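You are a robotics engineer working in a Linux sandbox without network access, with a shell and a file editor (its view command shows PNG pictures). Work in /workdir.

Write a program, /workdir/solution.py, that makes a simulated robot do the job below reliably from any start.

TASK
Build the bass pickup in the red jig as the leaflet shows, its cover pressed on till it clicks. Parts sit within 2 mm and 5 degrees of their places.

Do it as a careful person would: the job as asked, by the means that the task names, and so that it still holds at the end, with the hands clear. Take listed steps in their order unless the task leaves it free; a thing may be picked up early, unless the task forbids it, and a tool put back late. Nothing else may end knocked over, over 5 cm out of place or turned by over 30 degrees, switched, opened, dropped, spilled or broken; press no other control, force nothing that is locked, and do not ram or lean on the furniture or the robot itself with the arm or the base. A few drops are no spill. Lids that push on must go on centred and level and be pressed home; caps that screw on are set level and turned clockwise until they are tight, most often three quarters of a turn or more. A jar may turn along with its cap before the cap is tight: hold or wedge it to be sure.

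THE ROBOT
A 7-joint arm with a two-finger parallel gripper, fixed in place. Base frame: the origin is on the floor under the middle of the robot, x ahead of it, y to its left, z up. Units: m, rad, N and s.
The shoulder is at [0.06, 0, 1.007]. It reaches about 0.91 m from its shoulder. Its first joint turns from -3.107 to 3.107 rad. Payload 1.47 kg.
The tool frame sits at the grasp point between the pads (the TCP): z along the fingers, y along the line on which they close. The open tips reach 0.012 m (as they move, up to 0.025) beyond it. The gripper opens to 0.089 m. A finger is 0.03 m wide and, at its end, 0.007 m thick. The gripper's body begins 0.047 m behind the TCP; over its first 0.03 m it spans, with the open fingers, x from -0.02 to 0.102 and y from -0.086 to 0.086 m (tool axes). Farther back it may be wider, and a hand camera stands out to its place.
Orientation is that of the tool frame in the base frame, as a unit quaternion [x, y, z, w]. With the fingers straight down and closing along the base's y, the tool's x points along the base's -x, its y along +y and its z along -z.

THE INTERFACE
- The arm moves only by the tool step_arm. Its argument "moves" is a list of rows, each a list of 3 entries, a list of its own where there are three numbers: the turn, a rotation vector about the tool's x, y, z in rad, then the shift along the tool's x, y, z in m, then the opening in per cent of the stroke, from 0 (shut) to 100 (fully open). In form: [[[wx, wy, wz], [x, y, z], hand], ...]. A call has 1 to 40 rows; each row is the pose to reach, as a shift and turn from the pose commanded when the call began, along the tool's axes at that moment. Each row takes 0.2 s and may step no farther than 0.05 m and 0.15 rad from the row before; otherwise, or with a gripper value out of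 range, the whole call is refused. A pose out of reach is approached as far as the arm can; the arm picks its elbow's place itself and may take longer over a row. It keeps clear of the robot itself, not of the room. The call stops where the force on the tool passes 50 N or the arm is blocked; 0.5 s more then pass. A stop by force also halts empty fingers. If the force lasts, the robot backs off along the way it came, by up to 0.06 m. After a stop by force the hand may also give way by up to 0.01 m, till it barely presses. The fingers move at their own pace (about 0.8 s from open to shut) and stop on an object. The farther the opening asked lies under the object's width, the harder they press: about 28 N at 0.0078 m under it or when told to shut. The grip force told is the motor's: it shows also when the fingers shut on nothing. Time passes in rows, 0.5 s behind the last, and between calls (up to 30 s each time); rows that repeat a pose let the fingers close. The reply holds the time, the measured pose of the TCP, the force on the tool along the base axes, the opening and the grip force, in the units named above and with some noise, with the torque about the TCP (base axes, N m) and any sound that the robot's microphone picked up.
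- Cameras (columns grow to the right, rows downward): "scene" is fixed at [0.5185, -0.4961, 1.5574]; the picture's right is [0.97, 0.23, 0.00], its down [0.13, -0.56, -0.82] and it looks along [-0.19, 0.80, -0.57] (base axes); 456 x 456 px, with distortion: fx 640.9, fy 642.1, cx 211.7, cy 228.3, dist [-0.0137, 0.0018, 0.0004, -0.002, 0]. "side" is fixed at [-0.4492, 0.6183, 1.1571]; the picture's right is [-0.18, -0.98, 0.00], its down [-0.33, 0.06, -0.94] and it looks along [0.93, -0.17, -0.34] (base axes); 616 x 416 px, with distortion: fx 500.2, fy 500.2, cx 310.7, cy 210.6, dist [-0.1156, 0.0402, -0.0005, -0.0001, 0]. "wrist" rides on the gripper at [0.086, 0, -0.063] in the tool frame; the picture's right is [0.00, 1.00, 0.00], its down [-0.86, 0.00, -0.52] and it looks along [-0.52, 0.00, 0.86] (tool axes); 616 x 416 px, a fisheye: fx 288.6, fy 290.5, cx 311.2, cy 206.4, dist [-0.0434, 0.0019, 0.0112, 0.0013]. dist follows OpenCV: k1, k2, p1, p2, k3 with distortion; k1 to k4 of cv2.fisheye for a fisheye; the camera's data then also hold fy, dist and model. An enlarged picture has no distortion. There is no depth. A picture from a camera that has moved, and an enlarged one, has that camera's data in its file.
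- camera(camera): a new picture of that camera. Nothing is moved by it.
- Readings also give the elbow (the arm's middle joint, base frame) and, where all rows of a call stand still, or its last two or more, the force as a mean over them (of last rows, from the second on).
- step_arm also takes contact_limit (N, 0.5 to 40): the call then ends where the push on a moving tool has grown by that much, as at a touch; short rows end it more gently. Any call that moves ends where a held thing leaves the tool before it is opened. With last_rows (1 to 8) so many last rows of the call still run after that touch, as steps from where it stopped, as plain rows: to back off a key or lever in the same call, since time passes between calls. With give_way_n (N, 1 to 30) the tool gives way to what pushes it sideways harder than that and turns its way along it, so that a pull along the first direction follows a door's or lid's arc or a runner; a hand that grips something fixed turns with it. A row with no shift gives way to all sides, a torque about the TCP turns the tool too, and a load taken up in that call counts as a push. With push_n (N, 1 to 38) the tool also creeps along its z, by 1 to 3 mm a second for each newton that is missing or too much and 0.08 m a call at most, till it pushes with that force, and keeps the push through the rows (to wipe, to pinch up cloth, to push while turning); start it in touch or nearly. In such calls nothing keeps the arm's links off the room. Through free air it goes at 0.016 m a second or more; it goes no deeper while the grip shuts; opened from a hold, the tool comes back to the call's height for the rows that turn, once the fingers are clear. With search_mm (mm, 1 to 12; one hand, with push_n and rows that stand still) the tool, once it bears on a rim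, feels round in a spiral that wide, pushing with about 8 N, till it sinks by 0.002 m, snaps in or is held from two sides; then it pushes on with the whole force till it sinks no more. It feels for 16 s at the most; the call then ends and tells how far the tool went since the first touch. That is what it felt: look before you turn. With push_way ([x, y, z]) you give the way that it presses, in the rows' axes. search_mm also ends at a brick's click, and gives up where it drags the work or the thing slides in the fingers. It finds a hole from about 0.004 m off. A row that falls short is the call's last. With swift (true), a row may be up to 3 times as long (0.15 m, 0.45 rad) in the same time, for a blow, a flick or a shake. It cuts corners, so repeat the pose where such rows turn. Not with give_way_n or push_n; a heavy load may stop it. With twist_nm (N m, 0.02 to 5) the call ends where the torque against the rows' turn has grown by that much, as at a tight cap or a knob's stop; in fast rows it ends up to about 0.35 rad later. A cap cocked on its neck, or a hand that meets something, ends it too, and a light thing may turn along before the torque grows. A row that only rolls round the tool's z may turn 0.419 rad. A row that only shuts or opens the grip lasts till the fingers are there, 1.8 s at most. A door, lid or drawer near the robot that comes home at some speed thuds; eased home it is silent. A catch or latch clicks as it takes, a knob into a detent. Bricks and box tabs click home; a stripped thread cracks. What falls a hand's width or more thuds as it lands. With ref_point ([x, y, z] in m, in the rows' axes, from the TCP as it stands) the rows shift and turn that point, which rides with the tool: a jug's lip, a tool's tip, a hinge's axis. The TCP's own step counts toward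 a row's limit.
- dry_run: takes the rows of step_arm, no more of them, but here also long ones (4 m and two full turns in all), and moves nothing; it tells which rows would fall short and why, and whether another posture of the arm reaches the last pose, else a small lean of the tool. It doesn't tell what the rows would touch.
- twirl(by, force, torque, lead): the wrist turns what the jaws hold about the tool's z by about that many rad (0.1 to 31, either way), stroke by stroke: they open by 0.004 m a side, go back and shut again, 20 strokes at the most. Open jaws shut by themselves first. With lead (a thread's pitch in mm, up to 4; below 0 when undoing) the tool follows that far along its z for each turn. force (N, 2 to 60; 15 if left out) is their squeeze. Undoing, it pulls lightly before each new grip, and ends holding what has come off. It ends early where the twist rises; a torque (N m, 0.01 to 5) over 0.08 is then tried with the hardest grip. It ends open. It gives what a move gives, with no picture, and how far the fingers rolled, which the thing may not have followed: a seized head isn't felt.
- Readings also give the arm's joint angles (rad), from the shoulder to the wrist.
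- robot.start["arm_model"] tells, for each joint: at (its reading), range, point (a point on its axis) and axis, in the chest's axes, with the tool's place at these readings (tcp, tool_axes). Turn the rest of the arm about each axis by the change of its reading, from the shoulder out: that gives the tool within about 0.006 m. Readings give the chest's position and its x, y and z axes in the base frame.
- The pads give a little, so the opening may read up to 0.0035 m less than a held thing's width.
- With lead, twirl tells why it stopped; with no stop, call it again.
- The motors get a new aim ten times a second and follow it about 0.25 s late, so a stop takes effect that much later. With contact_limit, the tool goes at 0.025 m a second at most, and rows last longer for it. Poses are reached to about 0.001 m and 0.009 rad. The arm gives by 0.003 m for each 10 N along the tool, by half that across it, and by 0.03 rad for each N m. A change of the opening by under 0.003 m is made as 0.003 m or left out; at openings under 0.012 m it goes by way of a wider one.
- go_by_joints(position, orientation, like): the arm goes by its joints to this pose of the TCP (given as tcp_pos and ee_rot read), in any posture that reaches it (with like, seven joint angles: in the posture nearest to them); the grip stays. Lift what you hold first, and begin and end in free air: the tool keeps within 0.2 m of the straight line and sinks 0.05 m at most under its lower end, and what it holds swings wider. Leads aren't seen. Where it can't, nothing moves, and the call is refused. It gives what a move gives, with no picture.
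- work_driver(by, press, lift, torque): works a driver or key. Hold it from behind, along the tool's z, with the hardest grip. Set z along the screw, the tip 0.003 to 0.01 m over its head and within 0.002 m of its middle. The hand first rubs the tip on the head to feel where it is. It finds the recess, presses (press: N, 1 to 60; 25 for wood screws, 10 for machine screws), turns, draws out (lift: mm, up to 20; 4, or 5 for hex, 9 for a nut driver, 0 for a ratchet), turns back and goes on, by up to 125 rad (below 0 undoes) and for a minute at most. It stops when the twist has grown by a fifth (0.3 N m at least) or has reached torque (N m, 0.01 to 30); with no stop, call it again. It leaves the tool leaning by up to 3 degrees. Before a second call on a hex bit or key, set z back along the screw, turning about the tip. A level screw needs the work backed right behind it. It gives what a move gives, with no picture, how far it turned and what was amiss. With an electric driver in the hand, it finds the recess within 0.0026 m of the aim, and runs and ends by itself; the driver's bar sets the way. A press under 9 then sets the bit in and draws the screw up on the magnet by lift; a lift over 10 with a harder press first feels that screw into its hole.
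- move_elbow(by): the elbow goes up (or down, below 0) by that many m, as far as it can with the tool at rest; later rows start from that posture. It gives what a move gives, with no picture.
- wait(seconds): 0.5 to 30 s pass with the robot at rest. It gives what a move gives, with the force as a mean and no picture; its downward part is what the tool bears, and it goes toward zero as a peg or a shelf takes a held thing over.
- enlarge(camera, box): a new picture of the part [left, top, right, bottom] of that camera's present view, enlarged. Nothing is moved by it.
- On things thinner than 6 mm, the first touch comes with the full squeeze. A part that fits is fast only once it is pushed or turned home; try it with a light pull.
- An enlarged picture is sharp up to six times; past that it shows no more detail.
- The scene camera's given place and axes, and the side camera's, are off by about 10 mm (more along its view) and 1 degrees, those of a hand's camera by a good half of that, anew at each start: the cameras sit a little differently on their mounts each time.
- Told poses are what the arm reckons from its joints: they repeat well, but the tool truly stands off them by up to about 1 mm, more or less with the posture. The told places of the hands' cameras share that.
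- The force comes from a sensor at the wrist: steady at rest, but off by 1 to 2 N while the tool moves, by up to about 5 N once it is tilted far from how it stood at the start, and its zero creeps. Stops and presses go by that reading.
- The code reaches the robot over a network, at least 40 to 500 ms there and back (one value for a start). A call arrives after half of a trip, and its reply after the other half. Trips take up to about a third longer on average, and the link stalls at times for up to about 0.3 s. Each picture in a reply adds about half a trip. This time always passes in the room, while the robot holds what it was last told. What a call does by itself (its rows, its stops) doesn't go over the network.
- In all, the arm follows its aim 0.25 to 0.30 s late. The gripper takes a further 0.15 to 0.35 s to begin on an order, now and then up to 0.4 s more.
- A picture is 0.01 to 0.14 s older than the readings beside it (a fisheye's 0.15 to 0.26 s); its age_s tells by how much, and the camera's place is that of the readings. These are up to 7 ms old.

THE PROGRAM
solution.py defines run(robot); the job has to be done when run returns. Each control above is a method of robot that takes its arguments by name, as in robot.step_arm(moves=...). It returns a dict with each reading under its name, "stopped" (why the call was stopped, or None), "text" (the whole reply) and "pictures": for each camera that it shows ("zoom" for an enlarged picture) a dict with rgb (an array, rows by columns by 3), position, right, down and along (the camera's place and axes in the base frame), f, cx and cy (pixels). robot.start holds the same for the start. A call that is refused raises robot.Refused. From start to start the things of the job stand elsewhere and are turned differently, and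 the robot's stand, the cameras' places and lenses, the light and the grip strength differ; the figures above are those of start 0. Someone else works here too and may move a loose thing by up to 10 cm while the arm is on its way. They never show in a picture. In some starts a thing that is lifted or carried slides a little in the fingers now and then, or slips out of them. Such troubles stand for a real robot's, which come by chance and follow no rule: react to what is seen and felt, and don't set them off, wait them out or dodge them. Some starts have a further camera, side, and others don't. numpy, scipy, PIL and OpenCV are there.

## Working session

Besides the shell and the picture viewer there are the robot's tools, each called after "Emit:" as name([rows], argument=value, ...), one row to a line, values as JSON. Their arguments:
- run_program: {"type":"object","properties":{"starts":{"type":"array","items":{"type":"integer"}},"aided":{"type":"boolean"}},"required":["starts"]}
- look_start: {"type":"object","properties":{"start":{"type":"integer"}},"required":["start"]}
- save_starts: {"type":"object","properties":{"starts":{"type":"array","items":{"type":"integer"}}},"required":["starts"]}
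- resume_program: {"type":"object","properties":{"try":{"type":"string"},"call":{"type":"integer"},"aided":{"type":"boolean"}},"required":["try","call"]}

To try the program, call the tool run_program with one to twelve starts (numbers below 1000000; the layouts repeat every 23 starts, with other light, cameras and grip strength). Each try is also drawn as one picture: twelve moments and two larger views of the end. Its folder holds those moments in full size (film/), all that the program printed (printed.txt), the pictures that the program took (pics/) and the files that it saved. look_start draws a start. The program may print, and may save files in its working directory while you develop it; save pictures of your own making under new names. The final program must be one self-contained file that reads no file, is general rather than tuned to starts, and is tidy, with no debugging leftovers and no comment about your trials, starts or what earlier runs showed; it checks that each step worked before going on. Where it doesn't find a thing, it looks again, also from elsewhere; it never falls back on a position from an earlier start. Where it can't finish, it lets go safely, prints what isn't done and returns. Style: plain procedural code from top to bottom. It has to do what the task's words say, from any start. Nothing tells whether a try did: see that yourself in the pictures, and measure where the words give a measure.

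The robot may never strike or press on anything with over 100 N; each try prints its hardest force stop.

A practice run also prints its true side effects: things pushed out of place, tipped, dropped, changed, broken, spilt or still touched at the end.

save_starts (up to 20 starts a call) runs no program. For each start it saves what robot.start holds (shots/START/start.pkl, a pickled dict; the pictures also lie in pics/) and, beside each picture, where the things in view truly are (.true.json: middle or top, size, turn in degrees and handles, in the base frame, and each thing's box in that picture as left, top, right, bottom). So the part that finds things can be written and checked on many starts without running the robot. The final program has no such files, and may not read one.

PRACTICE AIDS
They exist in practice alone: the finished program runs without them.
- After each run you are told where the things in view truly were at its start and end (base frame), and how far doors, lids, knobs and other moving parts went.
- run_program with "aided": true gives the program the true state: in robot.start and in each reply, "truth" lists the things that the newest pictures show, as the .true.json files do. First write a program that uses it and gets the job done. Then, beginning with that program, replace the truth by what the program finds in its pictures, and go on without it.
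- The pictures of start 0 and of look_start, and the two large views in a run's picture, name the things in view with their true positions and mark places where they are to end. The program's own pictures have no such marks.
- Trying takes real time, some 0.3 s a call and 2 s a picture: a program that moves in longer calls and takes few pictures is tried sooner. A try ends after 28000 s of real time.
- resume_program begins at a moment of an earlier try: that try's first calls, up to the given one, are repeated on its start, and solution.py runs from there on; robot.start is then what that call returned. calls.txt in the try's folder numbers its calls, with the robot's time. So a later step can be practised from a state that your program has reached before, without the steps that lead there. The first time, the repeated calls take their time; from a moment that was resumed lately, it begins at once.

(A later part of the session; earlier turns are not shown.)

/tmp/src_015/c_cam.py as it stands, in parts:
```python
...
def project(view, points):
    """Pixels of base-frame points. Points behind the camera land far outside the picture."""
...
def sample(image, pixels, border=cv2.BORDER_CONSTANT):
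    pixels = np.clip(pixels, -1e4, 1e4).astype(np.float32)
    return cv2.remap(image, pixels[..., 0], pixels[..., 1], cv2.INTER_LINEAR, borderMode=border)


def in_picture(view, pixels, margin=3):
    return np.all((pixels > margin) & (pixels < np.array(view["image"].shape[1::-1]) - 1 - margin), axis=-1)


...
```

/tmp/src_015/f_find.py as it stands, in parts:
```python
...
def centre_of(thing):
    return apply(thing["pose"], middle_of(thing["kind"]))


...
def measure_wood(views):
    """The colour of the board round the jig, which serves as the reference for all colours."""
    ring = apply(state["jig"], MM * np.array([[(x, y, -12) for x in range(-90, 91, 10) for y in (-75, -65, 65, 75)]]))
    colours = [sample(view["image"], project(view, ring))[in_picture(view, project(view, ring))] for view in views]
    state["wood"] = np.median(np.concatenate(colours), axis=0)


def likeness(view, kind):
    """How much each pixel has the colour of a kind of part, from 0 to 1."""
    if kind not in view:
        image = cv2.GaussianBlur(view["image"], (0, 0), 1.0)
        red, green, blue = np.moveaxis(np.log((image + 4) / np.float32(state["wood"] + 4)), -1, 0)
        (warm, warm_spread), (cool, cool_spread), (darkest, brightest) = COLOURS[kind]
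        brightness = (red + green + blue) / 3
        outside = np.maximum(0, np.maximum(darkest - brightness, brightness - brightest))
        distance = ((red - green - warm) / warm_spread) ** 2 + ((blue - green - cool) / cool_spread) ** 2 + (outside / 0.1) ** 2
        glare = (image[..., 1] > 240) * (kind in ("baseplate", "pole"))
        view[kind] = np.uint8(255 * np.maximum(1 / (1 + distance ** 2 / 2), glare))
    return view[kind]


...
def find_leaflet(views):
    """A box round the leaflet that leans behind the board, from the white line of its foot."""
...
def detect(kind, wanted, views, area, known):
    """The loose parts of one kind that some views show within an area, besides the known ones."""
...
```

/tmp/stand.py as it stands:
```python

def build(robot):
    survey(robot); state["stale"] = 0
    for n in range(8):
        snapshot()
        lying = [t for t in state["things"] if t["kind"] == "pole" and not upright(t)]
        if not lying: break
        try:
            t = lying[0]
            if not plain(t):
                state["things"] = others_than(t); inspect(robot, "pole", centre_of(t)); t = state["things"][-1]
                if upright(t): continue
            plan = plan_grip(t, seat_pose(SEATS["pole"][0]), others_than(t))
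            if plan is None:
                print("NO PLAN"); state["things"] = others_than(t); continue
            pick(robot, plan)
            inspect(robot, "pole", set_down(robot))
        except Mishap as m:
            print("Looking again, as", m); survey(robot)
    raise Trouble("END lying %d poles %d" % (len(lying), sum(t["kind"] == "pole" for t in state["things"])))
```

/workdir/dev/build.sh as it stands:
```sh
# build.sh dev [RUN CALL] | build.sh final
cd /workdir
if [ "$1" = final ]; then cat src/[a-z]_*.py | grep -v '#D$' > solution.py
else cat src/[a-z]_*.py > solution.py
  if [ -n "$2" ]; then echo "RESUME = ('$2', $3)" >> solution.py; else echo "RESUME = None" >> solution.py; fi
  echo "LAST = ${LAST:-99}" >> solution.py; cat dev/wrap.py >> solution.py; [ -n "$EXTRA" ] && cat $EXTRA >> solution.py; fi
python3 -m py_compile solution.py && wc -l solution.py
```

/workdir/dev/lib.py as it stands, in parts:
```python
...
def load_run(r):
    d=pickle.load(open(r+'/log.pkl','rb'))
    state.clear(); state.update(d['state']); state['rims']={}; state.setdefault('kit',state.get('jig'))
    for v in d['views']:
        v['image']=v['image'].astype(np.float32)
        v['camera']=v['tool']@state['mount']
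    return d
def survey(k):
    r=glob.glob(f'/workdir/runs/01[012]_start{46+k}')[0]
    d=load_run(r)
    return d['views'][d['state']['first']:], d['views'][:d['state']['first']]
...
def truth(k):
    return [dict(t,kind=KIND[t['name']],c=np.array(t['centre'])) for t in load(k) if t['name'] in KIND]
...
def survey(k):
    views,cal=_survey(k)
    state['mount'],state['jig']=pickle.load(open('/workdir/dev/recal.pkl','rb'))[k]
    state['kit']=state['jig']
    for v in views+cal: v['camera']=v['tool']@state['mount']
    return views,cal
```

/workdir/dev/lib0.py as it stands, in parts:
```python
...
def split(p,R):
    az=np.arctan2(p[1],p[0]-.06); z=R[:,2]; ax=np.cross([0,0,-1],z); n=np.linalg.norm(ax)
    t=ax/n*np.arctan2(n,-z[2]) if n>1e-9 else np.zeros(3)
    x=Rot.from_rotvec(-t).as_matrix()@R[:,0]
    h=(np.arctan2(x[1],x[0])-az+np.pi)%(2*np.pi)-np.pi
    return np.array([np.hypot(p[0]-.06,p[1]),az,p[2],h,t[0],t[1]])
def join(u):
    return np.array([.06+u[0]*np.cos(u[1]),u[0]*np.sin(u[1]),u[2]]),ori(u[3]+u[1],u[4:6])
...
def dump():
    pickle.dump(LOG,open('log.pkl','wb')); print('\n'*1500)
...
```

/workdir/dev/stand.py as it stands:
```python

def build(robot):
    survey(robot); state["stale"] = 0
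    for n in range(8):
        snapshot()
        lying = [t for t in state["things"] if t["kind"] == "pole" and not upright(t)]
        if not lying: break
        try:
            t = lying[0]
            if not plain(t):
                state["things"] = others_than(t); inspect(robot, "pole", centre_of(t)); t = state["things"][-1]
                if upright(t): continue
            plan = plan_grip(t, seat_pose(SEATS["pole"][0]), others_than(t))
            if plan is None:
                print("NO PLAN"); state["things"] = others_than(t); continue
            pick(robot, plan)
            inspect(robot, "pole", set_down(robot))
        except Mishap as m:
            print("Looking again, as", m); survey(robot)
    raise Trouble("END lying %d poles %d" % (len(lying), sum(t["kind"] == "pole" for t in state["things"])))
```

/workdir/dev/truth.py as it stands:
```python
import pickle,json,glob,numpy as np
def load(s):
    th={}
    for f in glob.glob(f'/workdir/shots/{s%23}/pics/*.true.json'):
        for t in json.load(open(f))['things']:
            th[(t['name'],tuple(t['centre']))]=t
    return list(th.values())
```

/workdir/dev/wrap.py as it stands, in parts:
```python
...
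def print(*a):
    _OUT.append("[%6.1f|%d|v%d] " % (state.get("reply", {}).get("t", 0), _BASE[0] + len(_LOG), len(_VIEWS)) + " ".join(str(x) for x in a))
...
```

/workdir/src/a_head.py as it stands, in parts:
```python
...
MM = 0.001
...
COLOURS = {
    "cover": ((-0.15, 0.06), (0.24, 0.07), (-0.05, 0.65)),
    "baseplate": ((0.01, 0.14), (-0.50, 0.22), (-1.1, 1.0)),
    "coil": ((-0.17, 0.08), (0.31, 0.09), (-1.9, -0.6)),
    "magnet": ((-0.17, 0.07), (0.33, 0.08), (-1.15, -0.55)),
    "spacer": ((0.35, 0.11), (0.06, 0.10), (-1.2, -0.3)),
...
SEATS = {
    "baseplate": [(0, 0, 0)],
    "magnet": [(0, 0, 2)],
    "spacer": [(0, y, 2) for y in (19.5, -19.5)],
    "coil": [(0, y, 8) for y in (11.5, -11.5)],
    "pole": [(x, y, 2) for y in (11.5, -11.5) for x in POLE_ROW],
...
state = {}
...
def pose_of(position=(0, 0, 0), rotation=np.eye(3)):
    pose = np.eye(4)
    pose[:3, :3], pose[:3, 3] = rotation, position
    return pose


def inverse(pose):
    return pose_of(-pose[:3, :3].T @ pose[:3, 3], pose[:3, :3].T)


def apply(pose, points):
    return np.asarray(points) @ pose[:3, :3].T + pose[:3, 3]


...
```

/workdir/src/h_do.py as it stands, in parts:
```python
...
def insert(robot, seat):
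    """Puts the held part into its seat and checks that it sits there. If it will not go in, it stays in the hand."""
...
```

View /tmp/s.png

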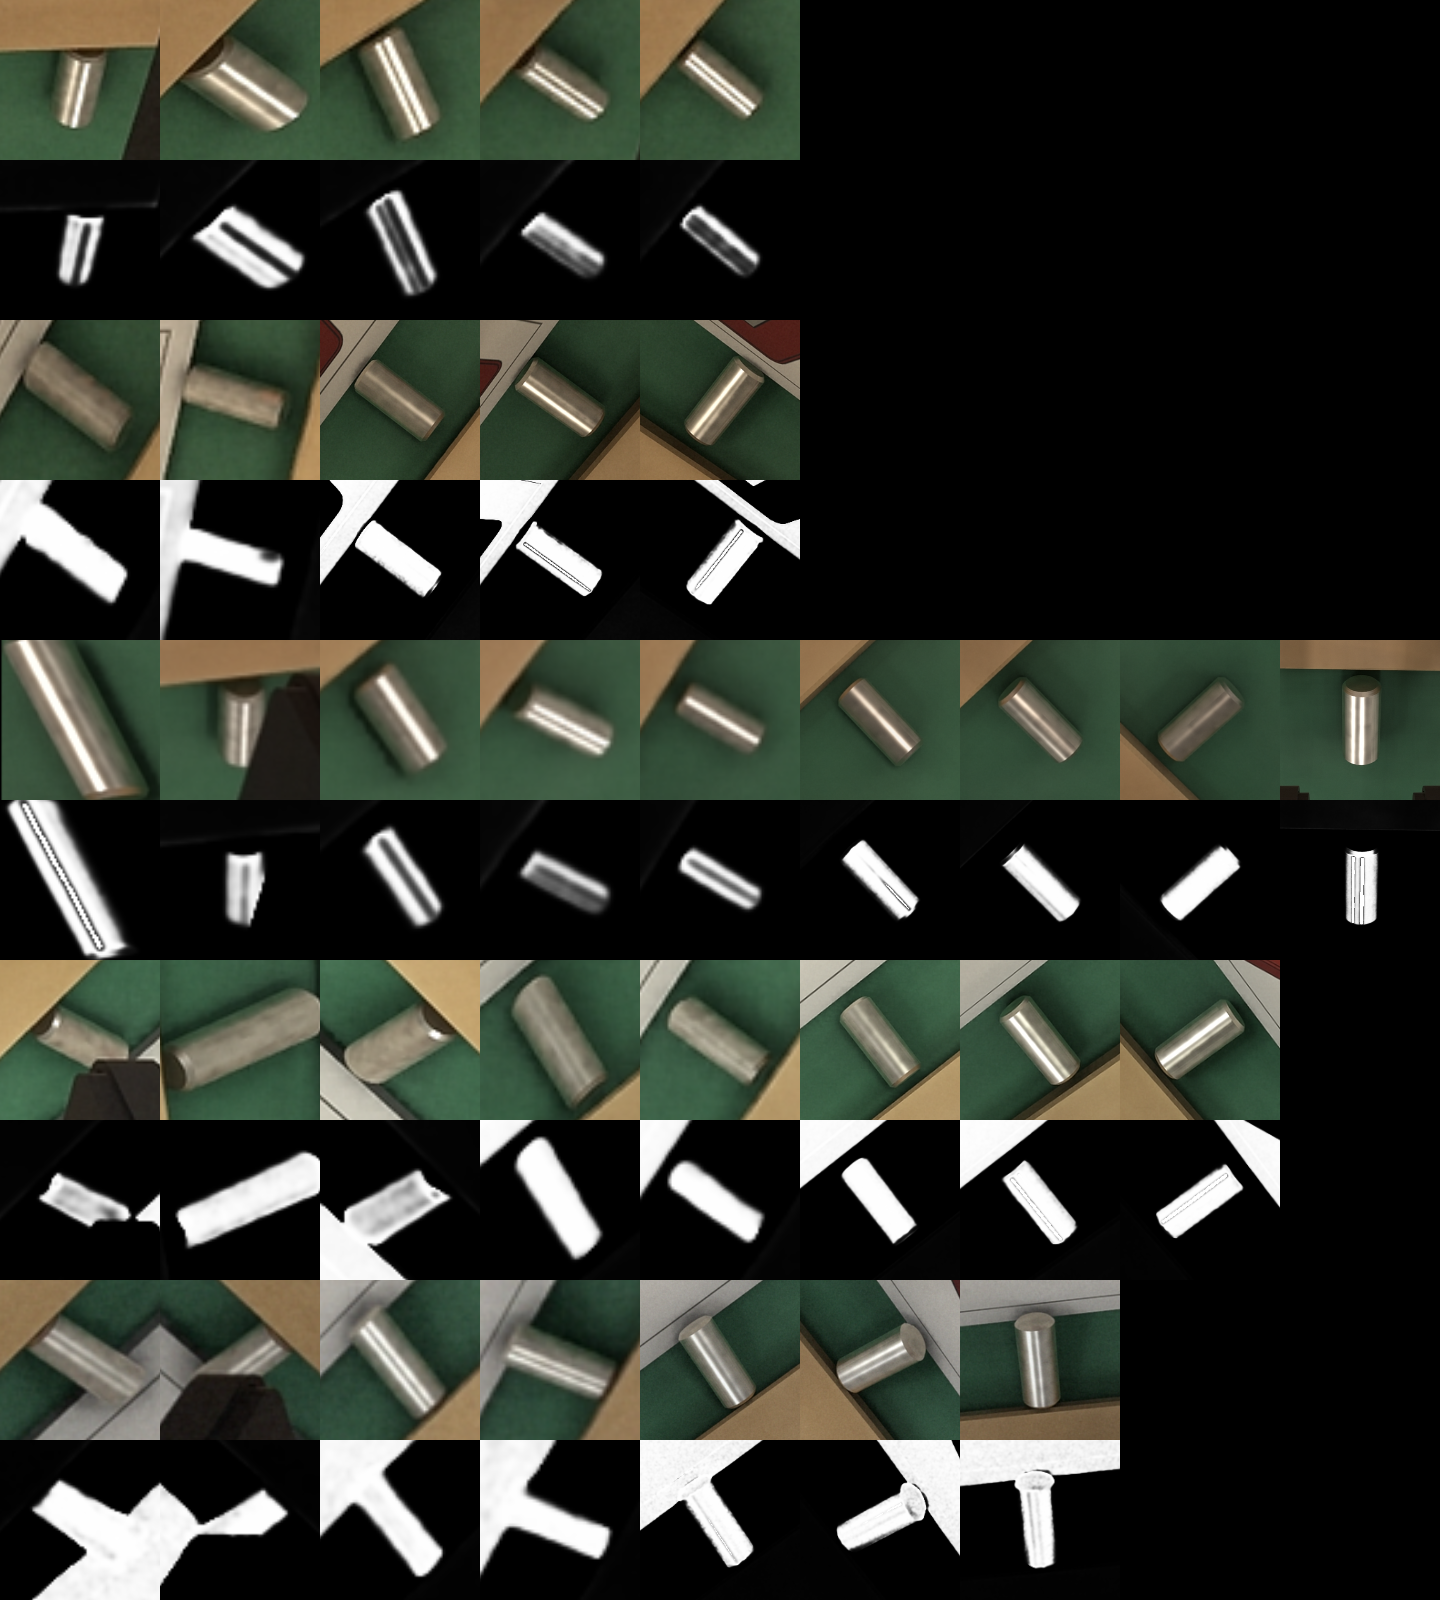

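```bash
cd /workdir; python3 - <<'E'
def sub(path, a, b, n=1):
    s=open(path).read(); assert s.count(a)>=1, (path,a); open(path,'w').write(s.replace(a,b,n))
sub('src/f_find.py','''        glare = (image[..., 1] > 240) * (kind in ("baseplate", "pole"))
''','''        glare = (image[..., 1] > 240) * (kind in ("baseplate", "pole")) | (image.max(-1) > 200) * (blue - green > 0.15) * (kind == "pole")
''')
E
python3 dev/redet.py 017_start18 7 14 pole | grep "=>"; cat dev/evaldet.py dev/ev.sh
```

```text
=> [147.7   5.2  -1.4] 0.84
=> [228.8  15.   -1.5] 0.83
=> [107.5  24.4  -1.4] 0.82
=> [188.3 131.6 -15.5] 0.81
=> [272.4 -41.9  -9.4] 0.80
=> [-183.    12.3   -1. ] 0.78
=> [ 321.1 -199.3   -9.2] 0.68
=> [  87.6 -127.2  -15.4] 0.54
import sys,time; sys.path.insert(0,'/workdir/dev')
from lib import *
ks=[int(a) for a in sys.argv[2:]] or range(23); verbose=int(sys.argv[1])
for k in ks:
    views,cal=survey(k); state['built']=[]; t0=time.time()
    measure_wood(cal); state['leaflet']=find_leaflet(views)
    found=detect(views,(state['jig']@pose_of((0.04,-0.02,0)),0.40,0.22),[])
    lp=state['leaflet'][0]; foot=apply(inverse(state['jig'])@lp[0],(0,-0.02,-0.16))
    T=truth(k); used=set(); bad=[]; es=[]
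    for f in found:
        c=centre_of(f) if f['kind']!='baseplate' else apply(f['pose'],(0,0,0.0085))
        j=min((i for i in range(len(T)) if T[i]['kind']==f['kind']),key=lambda i:np.linalg.norm(T[i]['c']-c)); t=T[j]
        e=(c-t['c'])/MM; tilt=np.degrees(np.arccos(abs(f['pose'][2,2])))
        ok=np.abs(e).max()<2.1 and (abs(tilt-min(t['tilt'],180-t['tilt']))<3.5 or (f['kind']=='spacer' and t['tilt']==90))
        if np.abs(e).max()<8: used.add(j)
        line_=str(k)+'   %-9s e %s tilt %.0f/%d merit %.2f match %.2f sup %.2f n %.1f cm %.2f at %s'%(f['kind'],e.round(1),tilt,t['tilt'],f['merit'],f['match'],f['support'],f['count'],f['cm'],(apply(inverse(state['jig']),c)/MM).round())
        if not ok or verbose or f['merit']<0.55: bad.append(line_)
    print(k,'t %.1f'%(time.time()-t0),'leaflet',(foot/MM).round(),(lp[1][0]/MM).round(),'missed',[(T[i]['kind'],T[i]['tilt'],(apply(inverse(state['jig']),T[i]['c'])/MM).round()) for i in range(len(T)) if i not in used])
    if bad: print('\n'.join(bad))
    pickle.dump([{a:b for a,b in f.items() if a!='views'} for f in found]+[state['leaflet']],open(f'/tmp/det{k}.pkl','wb'))
cd /workdir; (python3 dev/evaldet.py 0 0 1 2 3 4 5 6 7 8 9 10 11 > /tmp/e1.txt 2>&1 & python3 dev/evaldet.py 0 12 13 14 15 16 17 18 19 20 21 22 > /tmp/e2.txt 2>&1; wait); cat /tmp/e1.txt /tmp/e2.txt | cut -c1-150 | grep -v "missed \[\]" 
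```

```bash
cd /workdir; cat > /tmp/ly2.py <<'E'
import sys; sys.path.insert(0,'/workdir/dev')
from lib import *
d=load_run('/workdir/runs/017_start18'); print(state['wood'])
c=apply(state['jig'],MM*np.array((87.6,-127,-11)))
for v in d['views'][9:14]:
    pts=c+np.outer(np.linspace(-4,4,9)*MM,state['jig'][:3,0]); px=project(v,pts)
    if in_picture(v,px).all():
        im=cv2.GaussianBlur(v['image'],(0,0),1.0); q=sample(im,px[None])[0]; L=np.log((q+4)/(state['wood']+4))
        print([ '%d,%d,%d(%.2f %.2f)%d'%(*a,l[0]-l[1],l[2]-l[1],k) for a,l,k in zip(q,L,sample(likeness(v,'pole'),px[None])[0])][1:8])
E
python3 /tmp/ly2.py
```

```text
[161.7036 125.103   81.0332]
['218,213,196(-0.22 0.34)255', '216,211,197(-0.23 0.35)219', '140,130,110(-0.18 0.26)221', '108,102,81(-0.19 0.20)205', '81,83,63(-0.28 0.15)30', '49,63,43(-0.48 0.06)0', '42,61,40(-0.58 0.04)0']
['198,192,175(-0.22 0.33)66', '183,174,154(-0.20 0.30)132', '178,169,149(-0.20 0.30)151', '130,121,102(-0.18 0.26)231', '101,94,76(-0.18 0.21)239', '89,86,67(-0.22 0.18)121', '68,72,53(-0.30 0.13)11']
['190,183,167(-0.21 0.33)138', '211,204,187(-0.22 0.34)255', '211,204,187(-0.22 0.33)255', '177,168,150(-0.20 0.31)168', '121,111,91(-0.16 0.23)248', '101,94,74(-0.18 0.20)225', '79,79,61(-0.24 0.17)62']
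['114,120,94(-0.30 0.18)19', '169,167,145(-0.24 0.28)64', '211,206,189(-0.22 0.33)238', '222,215,199(-0.22 0.34)255', '222,216,200(-0.22 0.34)255', '195,187,169(-0.21 0.32)85', '149,138,118(-0.18 0.26)231']
```

```bash
cd /workdir; python3 - <<'E'
def sub(path, a, b, n=1):
    s=open(path).read(); assert s.count(a)>=1, (path,a); open(path,'w').write(s.replace(a,b,n))
sub('src/f_find.py','''        glare = (image[..., 1] > 240) * (kind in ("baseplate", "pole")) | (image.max(-1) > 200) * (blue - green > 0.15) * (kind == "pole")
''','''        glare = (image[..., 1] > 240) * (kind in ("baseplate", "pole")) | (brightness > 0.2) * (blue - green > 0.15) * (kind == "pole")
''')
E
cat > dev/evaldet.py <<'E'
# evaldet.py verbose (k | RUN)... : the first survey of a layout / run against the truth
import sys,time,re; sys.path.insert(0,'/workdir/dev')
from lib import *
verbose=int(sys.argv[1])
for a in sys.argv[2:]:
    if a.isdigit():
        k=int(a); views,cal=survey(k); measure_wood(cal)
    else:
        k=int(a.split('start')[1])%23; d=load_run('/workdir/runs/'+a)
        snaps=d['snaps']; n=int(re.search(r'\|v(\d+)\] +jig support',open('/workdir/runs/%s/dev.txt'%a).read())[1])
        first=min(snaps); views=[v for v in d['views'][:n] if v['call']>first]; state['jig']=snaps[first]['jig']
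    state['built']=[]; t0=time.time(); state['leaflet']=find_leaflet(views); found=[]
    for kind in COLOURS: found+=detect(kind,len(SEATS[kind]),views,(state['jig']@pose_of((0.04,-0.02,0)),0.40,0.22),found)
    T=truth(k); used=set(); bad=[]
    off=np.median([min((centre_of(f)-t['c'] for t in T if t['kind']==f['kind']),key=np.linalg.norm) for f in found],axis=0)
    for f in found:
        c=centre_of(f) if f['kind']!='baseplate' else apply(f['pose'],(0,0,0.0085))
        j=min((i for i in range(len(T)) if T[i]['kind']==f['kind']),key=lambda i:np.linalg.norm(T[i]['c']-c)); t=T[j]
        e=(c-t['c']-off)/MM; tilt=np.degrees(np.arccos(abs(f['pose'][2,2])))
        ok=np.abs(e).max()<2.6 and (abs(tilt-min(t['tilt'],180-t['tilt']))<3.5 or (f['kind']=='spacer' and t['tilt']==90))
        if np.abs(e).max()<8: used.add(j)
        if not ok or verbose or f['merit']<0.55: bad.append(a+'   %-9s e %s tilt %.0f/%d merit %.2f n %.1f at %s'%(f['kind'],e.round(1),tilt,t['tilt'],f['merit'],f['count'],(apply(inverse(state['jig']),c)/MM).round()))
    print(a,'t %.1f'%(time.time()-t0),'missed',[(T[i]['kind'],T[i]['tilt'],(apply(inverse(state['jig']),T[i]['c'])/MM).round()) for i in range(len(T)) if i not in used])
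    if bad: print('\n'.join(bad))
    if a.isdigit(): pickle.dump([{a:b for a,b in f.items() if a!='views'} for f in found]+[state['leaflet']],open(f'/tmp/det{k}.pkl','wb'))
E
cat > dev/ev.sh <<'E'
cd /workdir; L=($@); [ -z "$1" ] && L=($(seq 0 22)); h=$(( (${#L[@]}+1)/2 )); (python3 dev/evaldet.py 0 ${L[@]:0:$h} > /tmp/e1.txt 2>&1 & python3 dev/evaldet.py 0 ${L[@]:$h} > /tmp/e2.txt 2>&1; wait); cat /tmp/e1.txt /tmp/e2.txt | cut -c1-150 | grep -v "missed \[\]"
E
time bash dev/ev.sh $(seq 0 22) $(cd runs; ls -d 015_* 017_*)
```

```text
7   magnet    e [ 0.2 -0.   0.4] tilt 18/0 merit 0.79 n 2.0 at [-92. 124. -17.]
18   coil      e [ 0.5 -0.7  0.3] tilt 14/24 merit 0.69 n 2.0 at [268. 108. -10.]
015_start7   magnet    e [-0.1  0.6  0.7] tilt 20/0 merit 0.79 n 2.0 at [-93. 124. -17.]
Traceback (most recent call last):
  File "/workdir/dev/evaldet.py", line 12, in <module>
    state['built']=[]; t0=time.time(); state['leaflet']=find_leaflet(views); found=[]
                                                        ~~~~~~~~~~~~^^^^^^^
  File "sol", line 702, in find_leaflet
cv2.error: OpenCV(4.12.0) :-1: error: (-5:Bad argument) in function 'morphologyEx'
> Overload resolution failed:
>  - src is not a numpy array, neither a scalar
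>  - Expected Ptr<cv::UMat> for argument 'src'

real	3m39.570s
user	6m10.828s
sys	0m3.867s
```

```bash
cd /workdir
bash dev/build.sh dev
```

```text
1632 solution.py
```

Emit:
run_program(starts=[92,99,100,110,94,96,102,103])

```text
start 92: the program ran to its end; ended at 1034 s after 415 calls; force stops 0; side effects: none; picture: runs/018_start92/film.png
truly, at the start (base frame, m): brass baseplate middle [0.159, 0.668, 0.763], turned -45.0 degrees; bar magnet middle [0.19, 0.753, 0.754], turned 44.0 degrees; wooden spacer middle [0.324, 0.443, 0.743], turned -52.0 degrees; wound coil middle [0.511, 0.284, 0.746], turned -17.0 degrees; wooden spacer middle [0.359, 0.717, 0.751], turned -96.0 degrees; wound coil middle [0.528, 0.449, 0.754], turned -136.0 degrees; steel pole piece middle [0.356, 0.481, 0.759], turned -17.0 degrees; steel pole piece middle [0.425, 0.525, 0.759], turned -106.0 degrees; steel pole piece middle [0.453, 0.461, 0.759], turned 20.0 degrees; steel pole piece middle [0.559, 0.37, 0.751], turned 176.0 degrees; steel pole piece middle [0.472, 0.508, 0.759], turned 160.0 degrees; steel pole piece middle [0.55, 0.566, 0.751], turned -148.0 degrees; steel pole piece middle [0.441, 0.324, 0.751], turned -13.0 degrees; steel pole piece middle [0.367, 0.334, 0.751], turned -84.0 degrees; white pickup cover middle [0.277, 0.786, 0.759], turned -45.0 degrees; red pickup jig middle [0.343, 0.598, 0.755], turned -45.0 degrees
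truly, at the end (base frame, m): brass baseplate middle [0.343, 0.599, 0.768], turned -45.0 degrees; bar magnet middle [0.343, 0.6, 0.765], turned 135.0 degrees; wooden spacer middle [0.329, 0.586, 0.765], turned -45.0 degrees; wound coil middle [0.351, 0.608, 0.775], turned -45.0 degrees; wooden spacer middle [0.357, 0.613, 0.765], turned -45.0 degrees; wound coil middle [0.335, 0.591, 0.775], turned -45.0 degrees; steel pole piece middle [0.315, 0.611, 0.773], turned -57.0 degrees; steel pole piece middle [0.329, 0.598, 0.773], turned -142.0 degrees; steel pole piece middle [0.358, 0.601, 0.773], turned 1.0 degrees; steel pole piece middle [0.355, 0.571, 0.773], turned 150.0 degrees; steel pole piece middle [0.372, 0.587, 0.773], turned 125.0 degrees; steel pole piece middle [0.332, 0.628, 0.773], turned -99.0 degrees; steel pole piece middle [0.342, 0.585, 0.773], turned -60.0 degrees; steel pole piece middle [0.345, 0.614, 0.773], turned -124.0 degrees; white pickup cover middle [0.343, 0.599, 0.773], turned -45.0 degrees; red pickup jig middle [0.343, 0.599, 0.755], turned -45.0 degrees
[1029.5|413|v125] The pickup is built and its cover is pressed home.

start 99: the program ran to its end; ended at 658 s after 296 calls; force stops 0; side effects: none; picture: runs/018_start99/film.png
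truly, at the start (base frame, m): brass baseplate middle [0.389, 0.349, 0.759], turned -174.0 degrees; bar magnet middle [0.639, 0.222, 0.743], turned 90.0 degrees; wooden spacer middle [0.491, 0.31, 0.758], turned -90.0 degrees; wound coil middle [0.537, -0.045, 0.754], turned -90.0 degrees; wooden spacer middle [0.604, 0.34, 0.751], turned 178.0 degrees; wound coil middle [0.595, -0.045, 0.754], turned -90.0 degrees; steel pole piece middle [0.606, 0.063, 0.759], turned -149.0 degrees; steel pole piece middle [0.387, 0.05, 0.745], turned -91.0 degrees; steel pole piece middle [0.473, -0.194, 0.751], turned -2.0 degrees; steel pole piece middle [0.492, -0.106, 0.759], turned 74.0 degrees; steel pole piece middle [0.463, 0.008, 0.759], turned -90.0 degrees; steel pole piece middle [0.401, 0.018, 0.759], turned 44.0 degrees; steel pole piece middle [0.571, -0.154, 0.751], turned 91.0 degrees; steel pole piece middle [0.564, -0.183, 0.751], turned -35.0 degrees; white pickup cover middle [0.566, 0.393, 0.757], turned 175.0 degrees; red pickup jig middle [0.515, 0.13, 0.755], turned -90.0 degrees
truly, at the end (base frame, m): brass baseplate middle [0.516, 0.131, 0.768], turned 90.0 degrees; bar magnet middle [0.517, 0.131, 0.765], turned 90.0 degrees; wooden spacer middle [0.536, 0.131, 0.765], turned -90.0 degrees; wound coil middle [0.505, 0.131, 0.775], turned -90.0 degrees; wooden spacer middle [0.497, 0.131, 0.765], turned 90.0 degrees; wound coil middle [0.528, 0.131, 0.775], turned -90.0 degrees; steel pole piece middle [0.528, 0.122, 0.773], turned -164.0 degrees; steel pole piece middle [0.505, 0.103, 0.773], turned -65.0 degrees; steel pole piece middle [0.505, 0.16, 0.773], turned -8.0 degrees; steel pole piece middle [0.528, 0.141, 0.773], turned 75.0 degrees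; steel pole piece middle [0.505, 0.121, 0.773], turned -105.0 degrees; steel pole piece middle [0.505, 0.141, 0.773], turned 16.0 degrees; steel pole piece middle [0.528, 0.16, 0.773], turned 93.0 degrees; steel pole piece middle [0.528, 0.103, 0.773], turned -45.0 degrees; white pickup cover middle [0.516, 0.131, 0.773], turned 90.0 degrees; red pickup jig middle [0.516, 0.131, 0.755], turned -90.0 degrees
[ 655.6|294|v87] The pickup is built and its cover is pressed home.

start 100: the program ran to its end; ended at 602 s after 274 calls; force stops 0; side effects: none; picture: runs/018_start100/film.png
truly, at the start (base frame, m): brass baseplate middle [0.097, 0.705, 0.756], turned -123.0 degrees; bar magnet middle [0.221, 0.73, 0.758], turned -45.0 degrees; wooden spacer middle [0.199, 0.708, 0.758], turned -45.0 degrees; wound coil middle [0.482, 0.489, 0.754], turned -45.0 degrees; wooden spacer middle [0.243, 0.752, 0.758], turned -45.0 degrees; wound coil middle [0.421, 0.279, 0.746], turned -125.0 degrees; steel pole piece middle [0.433, 0.491, 0.759], turned 92.0 degrees; steel pole piece middle [0.339, 0.491, 0.759], turned -46.0 degrees; steel pole piece middle [0.501, 0.407, 0.759], turned -179.0 degrees; steel pole piece middle [0.544, 0.325, 0.751], turned -83.0 degrees; steel pole piece middle [0.449, 0.562, 0.759], turned -137.0 degrees; steel pole piece middle [0.492, 0.591, 0.759], turned 46.0 degrees; steel pole piece middle [0.481, 0.273, 0.751], turned -59.0 degrees; steel pole piece middle [0.472, 0.352, 0.751], turned 177.0 degrees; white pickup cover middle [0.277, 0.786, 0.759], turned -45.0 degrees; red pickup jig middle [0.343, 0.598, 0.755], turned -45.0 degrees
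truly, at the end (base frame, m): brass baseplate middle [0.343, 0.598, 0.768], turned 135.0 degrees; bar magnet middle [0.343, 0.599, 0.765], turned -45.0 degrees; wooden spacer middle [0.357, 0.612, 0.765], turned -45.0 degrees; wound coil middle [0.335, 0.59, 0.775], turned -45.0 degrees; wooden spacer middle [0.329, 0.585, 0.765], turned -45.0 degrees; wound coil middle [0.351, 0.607, 0.775], turned -45.0 degrees; steel pole piece middle [0.371, 0.587, 0.773], turned 60.0 degrees; steel pole piece middle [0.328, 0.597, 0.773], turned -79.0 degrees; steel pole piece middle [0.331, 0.627, 0.773], turned 167.0 degrees; steel pole piece middle [0.342, 0.583, 0.773], turned -86.0 degrees; steel pole piece middle [0.315, 0.61, 0.773], turned -150.0 degrees; steel pole piece middle [0.355, 0.57, 0.773], turned 78.0 degrees; steel pole piece middle [0.358, 0.6, 0.773], turned -73.0 degrees; steel pole piece middle [0.345, 0.613, 0.773], turned 180.0 degrees; white pickup cover middle [0.343, 0.598, 0.773], turned -45.0 degrees; red pickup jig middle [0.343, 0.598, 0.755], turned -45.0 degrees
[ 598.1|272|v79] The pickup is built and its cover is pressed home.

start 110: the program ran to its end; ended at 835 s after 421 calls; force stops 0; side effects: none; picture: runs/018_start110/film.png
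truly, at the start (base frame, m): brass baseplate middle [0.04, 0.619, 0.763], turned 103.0 degrees; bar magnet middle [0.27, 0.677, 0.751], turned -43.0 degrees; wooden spacer middle [0.093, 0.672, 0.758], turned -45.0 degrees; wound coil middle [0.455, 0.309, 0.746], turned -102.0 degrees; wooden spacer middle [0.136, 0.716, 0.758], turned -45.0 degrees; wound coil middle [0.502, 0.449, 0.75], turned 64.0 degrees; steel pole piece middle [0.33, 0.503, 0.759], turned 128.0 degrees; steel pole piece middle [0.207, 0.411, 0.745], turned -45.0 degrees; steel pole piece middle [0.409, 0.412, 0.759], turned -144.0 degrees; steel pole piece middle [0.4, 0.34, 0.751], turned 177.0 degrees; steel pole piece middle [0.116, 0.7, 0.759], turned -44.0 degrees; steel pole piece middle [0.344, 0.462, 0.759], turned -66.0 degrees; steel pole piece middle [0.322, 0.194, 0.751], turned 118.0 degrees; steel pole piece middle [0.463, 0.522, 0.745], turned -45.0 degrees; white pickup cover middle [0.171, 0.751, 0.759], turned -45.0 degrees; red pickup jig middle [0.237, 0.562, 0.755], turned -45.0 degrees
truly, at the end (base frame, m): brass baseplate middle [0.237, 0.564, 0.768], turned 135.0 degrees; bar magnet middle [0.237, 0.564, 0.765], turned -45.0 degrees; wooden spacer middle [0.251, 0.578, 0.765], turned -45.0 degrees; wound coil middle [0.245, 0.572, 0.775], turned -45.0 degrees; wooden spacer middle [0.224, 0.55, 0.765], turned -45.0 degrees; wound coil middle [0.229, 0.556, 0.775], turned 135.0 degrees; steel pole piece middle [0.239, 0.579, 0.773], turned 89.0 degrees; steel pole piece middle [0.236, 0.549, 0.773], turned -92.0 degrees; steel pole piece middle [0.252, 0.566, 0.773], turned -180.0 degrees; steel pole piece middle [0.265, 0.552, 0.773], turned 155.0 degrees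; steel pole piece middle [0.209, 0.576, 0.773], turned -102.0 degrees; steel pole piece middle [0.225, 0.592, 0.773], turned -87.0 degrees; steel pole piece middle [0.222, 0.563, 0.773], turned 107.0 degrees; steel pole piece middle [0.249, 0.536, 0.773], turned 13.0 degrees; white pickup cover middle [0.237, 0.564, 0.773], turned -45.0 degrees; red pickup jig middle [0.237, 0.563, 0.755], turned -45.0 degrees
[ 832.6|419|v133] The pickup is built and its cover is pressed home.

start 94: the program ran to its end; ended at 787 s after 322 calls; force stops 0; side effects: none; picture: runs/018_start94/film.png
truly, at the start (base frame, m): brass baseplate middle [0.396, 0.532, 0.756], turned -5.0 degrees; bar magnet middle [0.522, 0.46, 0.758], turned -90.0 degrees; wooden spacer middle [0.491, 0.46, 0.758], turned -90.0 degrees; wound coil middle [0.572, 0.079, 0.754], turned 10.0 degrees; wooden spacer middle [0.429, 0.442, 0.758], turned 70.0 degrees; wound coil middle [0.535, -0.023, 0.746], turned -44.0 degrees; steel pole piece middle [0.493, 0.138, 0.759], turned 156.0 degrees; steel pole piece middle [0.587, 0.184, 0.759], turned -13.0 degrees; steel pole piece middle [0.632, 0.005, 0.751], turned -159.0 degrees; steel pole piece middle [0.369, 0.026, 0.751], turned -81.0 degrees; steel pole piece middle [0.644, 0.233, 0.745], turned -90.0 degrees; steel pole piece middle [0.588, 0.126, 0.759], turned 38.0 degrees; steel pole piece middle [0.345, 0.084, 0.751], turned -70.0 degrees; steel pole piece middle [0.311, -0.009, 0.751], turned 42.0 degrees; white pickup cover middle [0.602, 0.46, 0.759], turned -90.0 degrees; red pickup jig middle [0.515, 0.28, 0.755], turned -90.0 degrees
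truly, at the end (base frame, m): brass baseplate middle [0.516, 0.281, 0.768], turned -90.0 degrees; bar magnet middle [0.516, 0.281, 0.765], turned -90.0 degrees; wooden spacer middle [0.536, 0.281, 0.765], turned -90.0 degrees; wound coil middle [0.504, 0.281, 0.775], turned 90.0 degrees; wooden spacer middle [0.497, 0.281, 0.765], turned 90.0 degrees; wound coil middle [0.528, 0.281, 0.775], turned -90.0 degrees; steel pole piece middle [0.527, 0.291, 0.773], turned 102.0 degrees; steel pole piece middle [0.504, 0.31, 0.773], turned -54.0 degrees; steel pole piece middle [0.527, 0.272, 0.773], turned -165.0 degrees; steel pole piece middle [0.527, 0.31, 0.773], turned -105.0 degrees; steel pole piece middle [0.505, 0.253, 0.773], turned -47.0 degrees; steel pole piece middle [0.504, 0.291, 0.773], turned 18.0 degrees; steel pole piece middle [0.527, 0.252, 0.773], turned -105.0 degrees; steel pole piece middle [0.504, 0.272, 0.773], turned 22.0 degrees; white pickup cover middle [0.516, 0.281, 0.773], turned -90.0 degrees; red pickup jig middle [0.515, 0.281, 0.755], turned -90.0 degrees
[ 784.0|320|v96] The pickup is built and its cover is pressed home.

start 96: the program ran to its end; ended at 584 s after 277 calls; force stops 0; side effects: none; picture: runs/018_start96/film.png
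truly, at the start (base frame, m): brass baseplate middle [0.124, 0.633, 0.763], turned -45.0 degrees; bar magnet middle [0.185, 0.694, 0.758], turned -45.0 degrees; wooden spacer middle [0.039, 0.667, 0.743], turned 65.0 degrees; wound coil middle [0.355, 0.259, 0.746], turned -22.0 degrees; wooden spacer middle [0.413, 0.598, 0.751], turned 139.0 degrees; wound coil middle [0.561, 0.468, 0.754], turned -40.0 degrees; steel pole piece middle [0.274, 0.411, 0.745], turned -44.0 degrees; steel pole piece middle [0.394, 0.443, 0.759], turned -157.0 degrees; steel pole piece middle [0.455, 0.276, 0.751], turned 29.0 degrees; steel pole piece middle [0.54, 0.392, 0.751], turned -4.0 degrees; steel pole piece middle [0.419, 0.498, 0.759], turned 173.0 degrees; steel pole piece middle [0.442, 0.456, 0.759], turned -103.0 degrees; steel pole piece middle [0.557, 0.363, 0.751], turned -119.0 degrees; steel pole piece middle [0.531, 0.3, 0.751], turned 105.0 degrees; white pickup cover middle [0.242, 0.751, 0.759], turned -45.0 degrees; red pickup jig middle [0.308, 0.562, 0.755], turned -45.0 degrees
truly, at the end (base frame, m): brass baseplate middle [0.308, 0.563, 0.768], turned -45.0 degrees; bar magnet middle [0.308, 0.563, 0.765], turned -45.0 degrees; wooden spacer middle [0.294, 0.549, 0.765], turned -45.0 degrees; wound coil middle [0.316, 0.571, 0.775], turned -45.0 degrees; wooden spacer middle [0.322, 0.577, 0.765], turned 135.0 degrees; wound coil middle [0.3, 0.555, 0.775], turned -45.0 degrees; steel pole piece middle [0.32, 0.535, 0.773], turned -92.0 degrees; steel pole piece middle [0.31, 0.578, 0.773], turned 179.0 degrees; steel pole piece middle [0.336, 0.551, 0.773], turned 13.0 degrees; steel pole piece middle [0.323, 0.565, 0.773], turned -31.0 degrees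; steel pole piece middle [0.296, 0.592, 0.773], turned 154.0 degrees; steel pole piece middle [0.293, 0.562, 0.773], turned -124.0 degrees; steel pole piece middle [0.28, 0.575, 0.773], turned -129.0 degrees; steel pole piece middle [0.306, 0.548, 0.773], turned 90.0 degrees; white pickup cover middle [0.308, 0.563, 0.773], turned -45.0 degrees; red pickup jig middle [0.308, 0.563, 0.755], turned -45.0 degrees
[ 582.0|275|v81] The pickup is built and its cover is pressed home.

start 102: the program ran to its end; ended at 557 s after 269 calls; force stops 0; side effects: none; picture: runs/018_start102/film.png
truly, at the start (base frame, m): brass baseplate middle [0.017, 0.608, 0.76], turned -150.0 degrees; bar magnet middle [0.115, 0.694, 0.758], turned -45.0 degrees; wooden spacer middle [0.208, 0.447, 0.751], turned 154.0 degrees; wound coil middle [0.376, 0.454, 0.754], turned -45.0 degrees; wooden spacer middle [0.066, 0.748, 0.751], turned -155.0 degrees; wound coil middle [0.417, 0.495, 0.754], turned -45.0 degrees; steel pole piece middle [0.314, 0.665, 0.748], turned -121.0 degrees; steel pole piece middle [0.408, 0.545, 0.759], turned 58.0 degrees; steel pole piece middle [0.397, 0.328, 0.751], turned 147.0 degrees; steel pole piece middle [0.493, 0.355, 0.751], turned 138.0 degrees; steel pole piece middle [0.272, 0.458, 0.759], turned 64.0 degrees; steel pole piece middle [0.385, 0.573, 0.759], turned 163.0 degrees; steel pole piece middle [0.443, 0.412, 0.759], turned 163.0 degrees; steel pole piece middle [0.311, 0.269, 0.751], turned -33.0 degrees; white pickup cover middle [0.171, 0.751, 0.759], turned -45.0 degrees; short valve middle [0.69, 0.253, 0.786], turned -45.0 degrees
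truly, at the end (base frame, m): brass baseplate middle [0.237, 0.564, 0.768], turned 135.0 degrees; bar magnet middle [0.237, 0.564, 0.765], turned -45.0 degrees; wooden spacer middle [0.251, 0.578, 0.765], turned 135.0 degrees; wound coil middle [0.245, 0.573, 0.775], turned -45.0 degrees; wooden spacer middle [0.223, 0.55, 0.765], turned 135.0 degrees; wound coil middle [0.229, 0.556, 0.775], turned -45.0 degrees; steel pole piece middle [0.249, 0.536, 0.773], turned -28.0 degrees; steel pole piece middle [0.222, 0.563, 0.773], turned 33.0 degrees; steel pole piece middle [0.266, 0.552, 0.773], turned 120.0 degrees; steel pole piece middle [0.225, 0.592, 0.773], turned 120.0 degrees; steel pole piece middle [0.235, 0.549, 0.773], turned 25.0 degrees; steel pole piece middle [0.239, 0.579, 0.773], turned 150.0 degrees; steel pole piece middle [0.252, 0.566, 0.773], turned 129.0 degrees; steel pole piece middle [0.209, 0.576, 0.773], turned -59.0 degrees; white pickup cover middle [0.237, 0.564, 0.773], turned -45.0 degrees; red pickup jig middle [0.237, 0.563, 0.755], turned -45.0 degrees
[ 554.8|267|v76] The pickup is built and its cover is pressed home.

start 103: the program ran to its end; ended at 717 s after 315 calls; force stops 0; side effects: none; picture: runs/018_start103/film.png
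truly, at the start (base frame, m): brass baseplate middle [0.088, 0.681, 0.759], turned 137.0 degrees; bar magnet middle [0.185, 0.694, 0.758], turned -45.0 degrees; wooden spacer middle [0.126, 0.773, 0.743], turned -158.0 degrees; wound coil middle [0.443, 0.254, 0.746], turned 71.0 degrees; wooden spacer middle [0.207, 0.716, 0.758], turned -45.0 degrees; wound coil middle [0.519, 0.393, 0.753], turned -67.0 degrees; steel pole piece middle [0.443, 0.556, 0.759], turned -135.0 degrees; steel pole piece middle [0.272, 0.424, 0.751], turned -60.0 degrees; steel pole piece middle [0.292, 0.297, 0.751], turned 62.0 degrees; steel pole piece middle [0.447, 0.345, 0.759], turned 87.0 degrees; steel pole piece middle [0.425, 0.627, 0.745], turned -45.0 degrees; steel pole piece middle [0.424, 0.585, 0.759], turned -2.0 degrees; steel pole piece middle [0.585, 0.442, 0.751], turned -21.0 degrees; steel pole piece middle [0.523, 0.528, 0.745], turned -46.0 degrees; white pickup cover middle [0.242, 0.751, 0.759], turned -45.0 degrees; red pickup jig middle [0.308, 0.562, 0.755], turned -45.0 degrees
truly, at the end (base frame, m): brass baseplate middle [0.308, 0.563, 0.768], turned 135.0 degrees; bar magnet middle [0.308, 0.564, 0.765], turned -45.0 degrees; wooden spacer middle [0.321, 0.577, 0.765], turned -45.0 degrees; wound coil middle [0.316, 0.572, 0.775], turned 135.0 degrees; wooden spacer middle [0.294, 0.549, 0.765], turned -45.0 degrees; wound coil middle [0.299, 0.555, 0.775], turned -45.0 degrees; steel pole piece middle [0.336, 0.551, 0.773], turned -166.0 degrees; steel pole piece middle [0.279, 0.576, 0.773], turned -109.0 degrees; steel pole piece middle [0.309, 0.579, 0.773], turned 28.0 degrees; steel pole piece middle [0.296, 0.592, 0.773], turned 67.0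 degrees; steel pole piece middle [0.306, 0.549, 0.773], turned -65.0 degrees; steel pole piece middle [0.322, 0.565, 0.773], turned -28.0 degrees; steel pole piece middle [0.293, 0.562, 0.773], turned -28.0 degrees; steel pole piece middle [0.32, 0.536, 0.773], turned -153.0 degrees; white pickup cover middle [0.308, 0.563, 0.773], turned -45.0 degrees; red pickup jig middle [0.308, 0.563, 0.755], turned -45.0 degrees
[ 712.1|313|v91] The pickup is built and its cover is pressed home.
```

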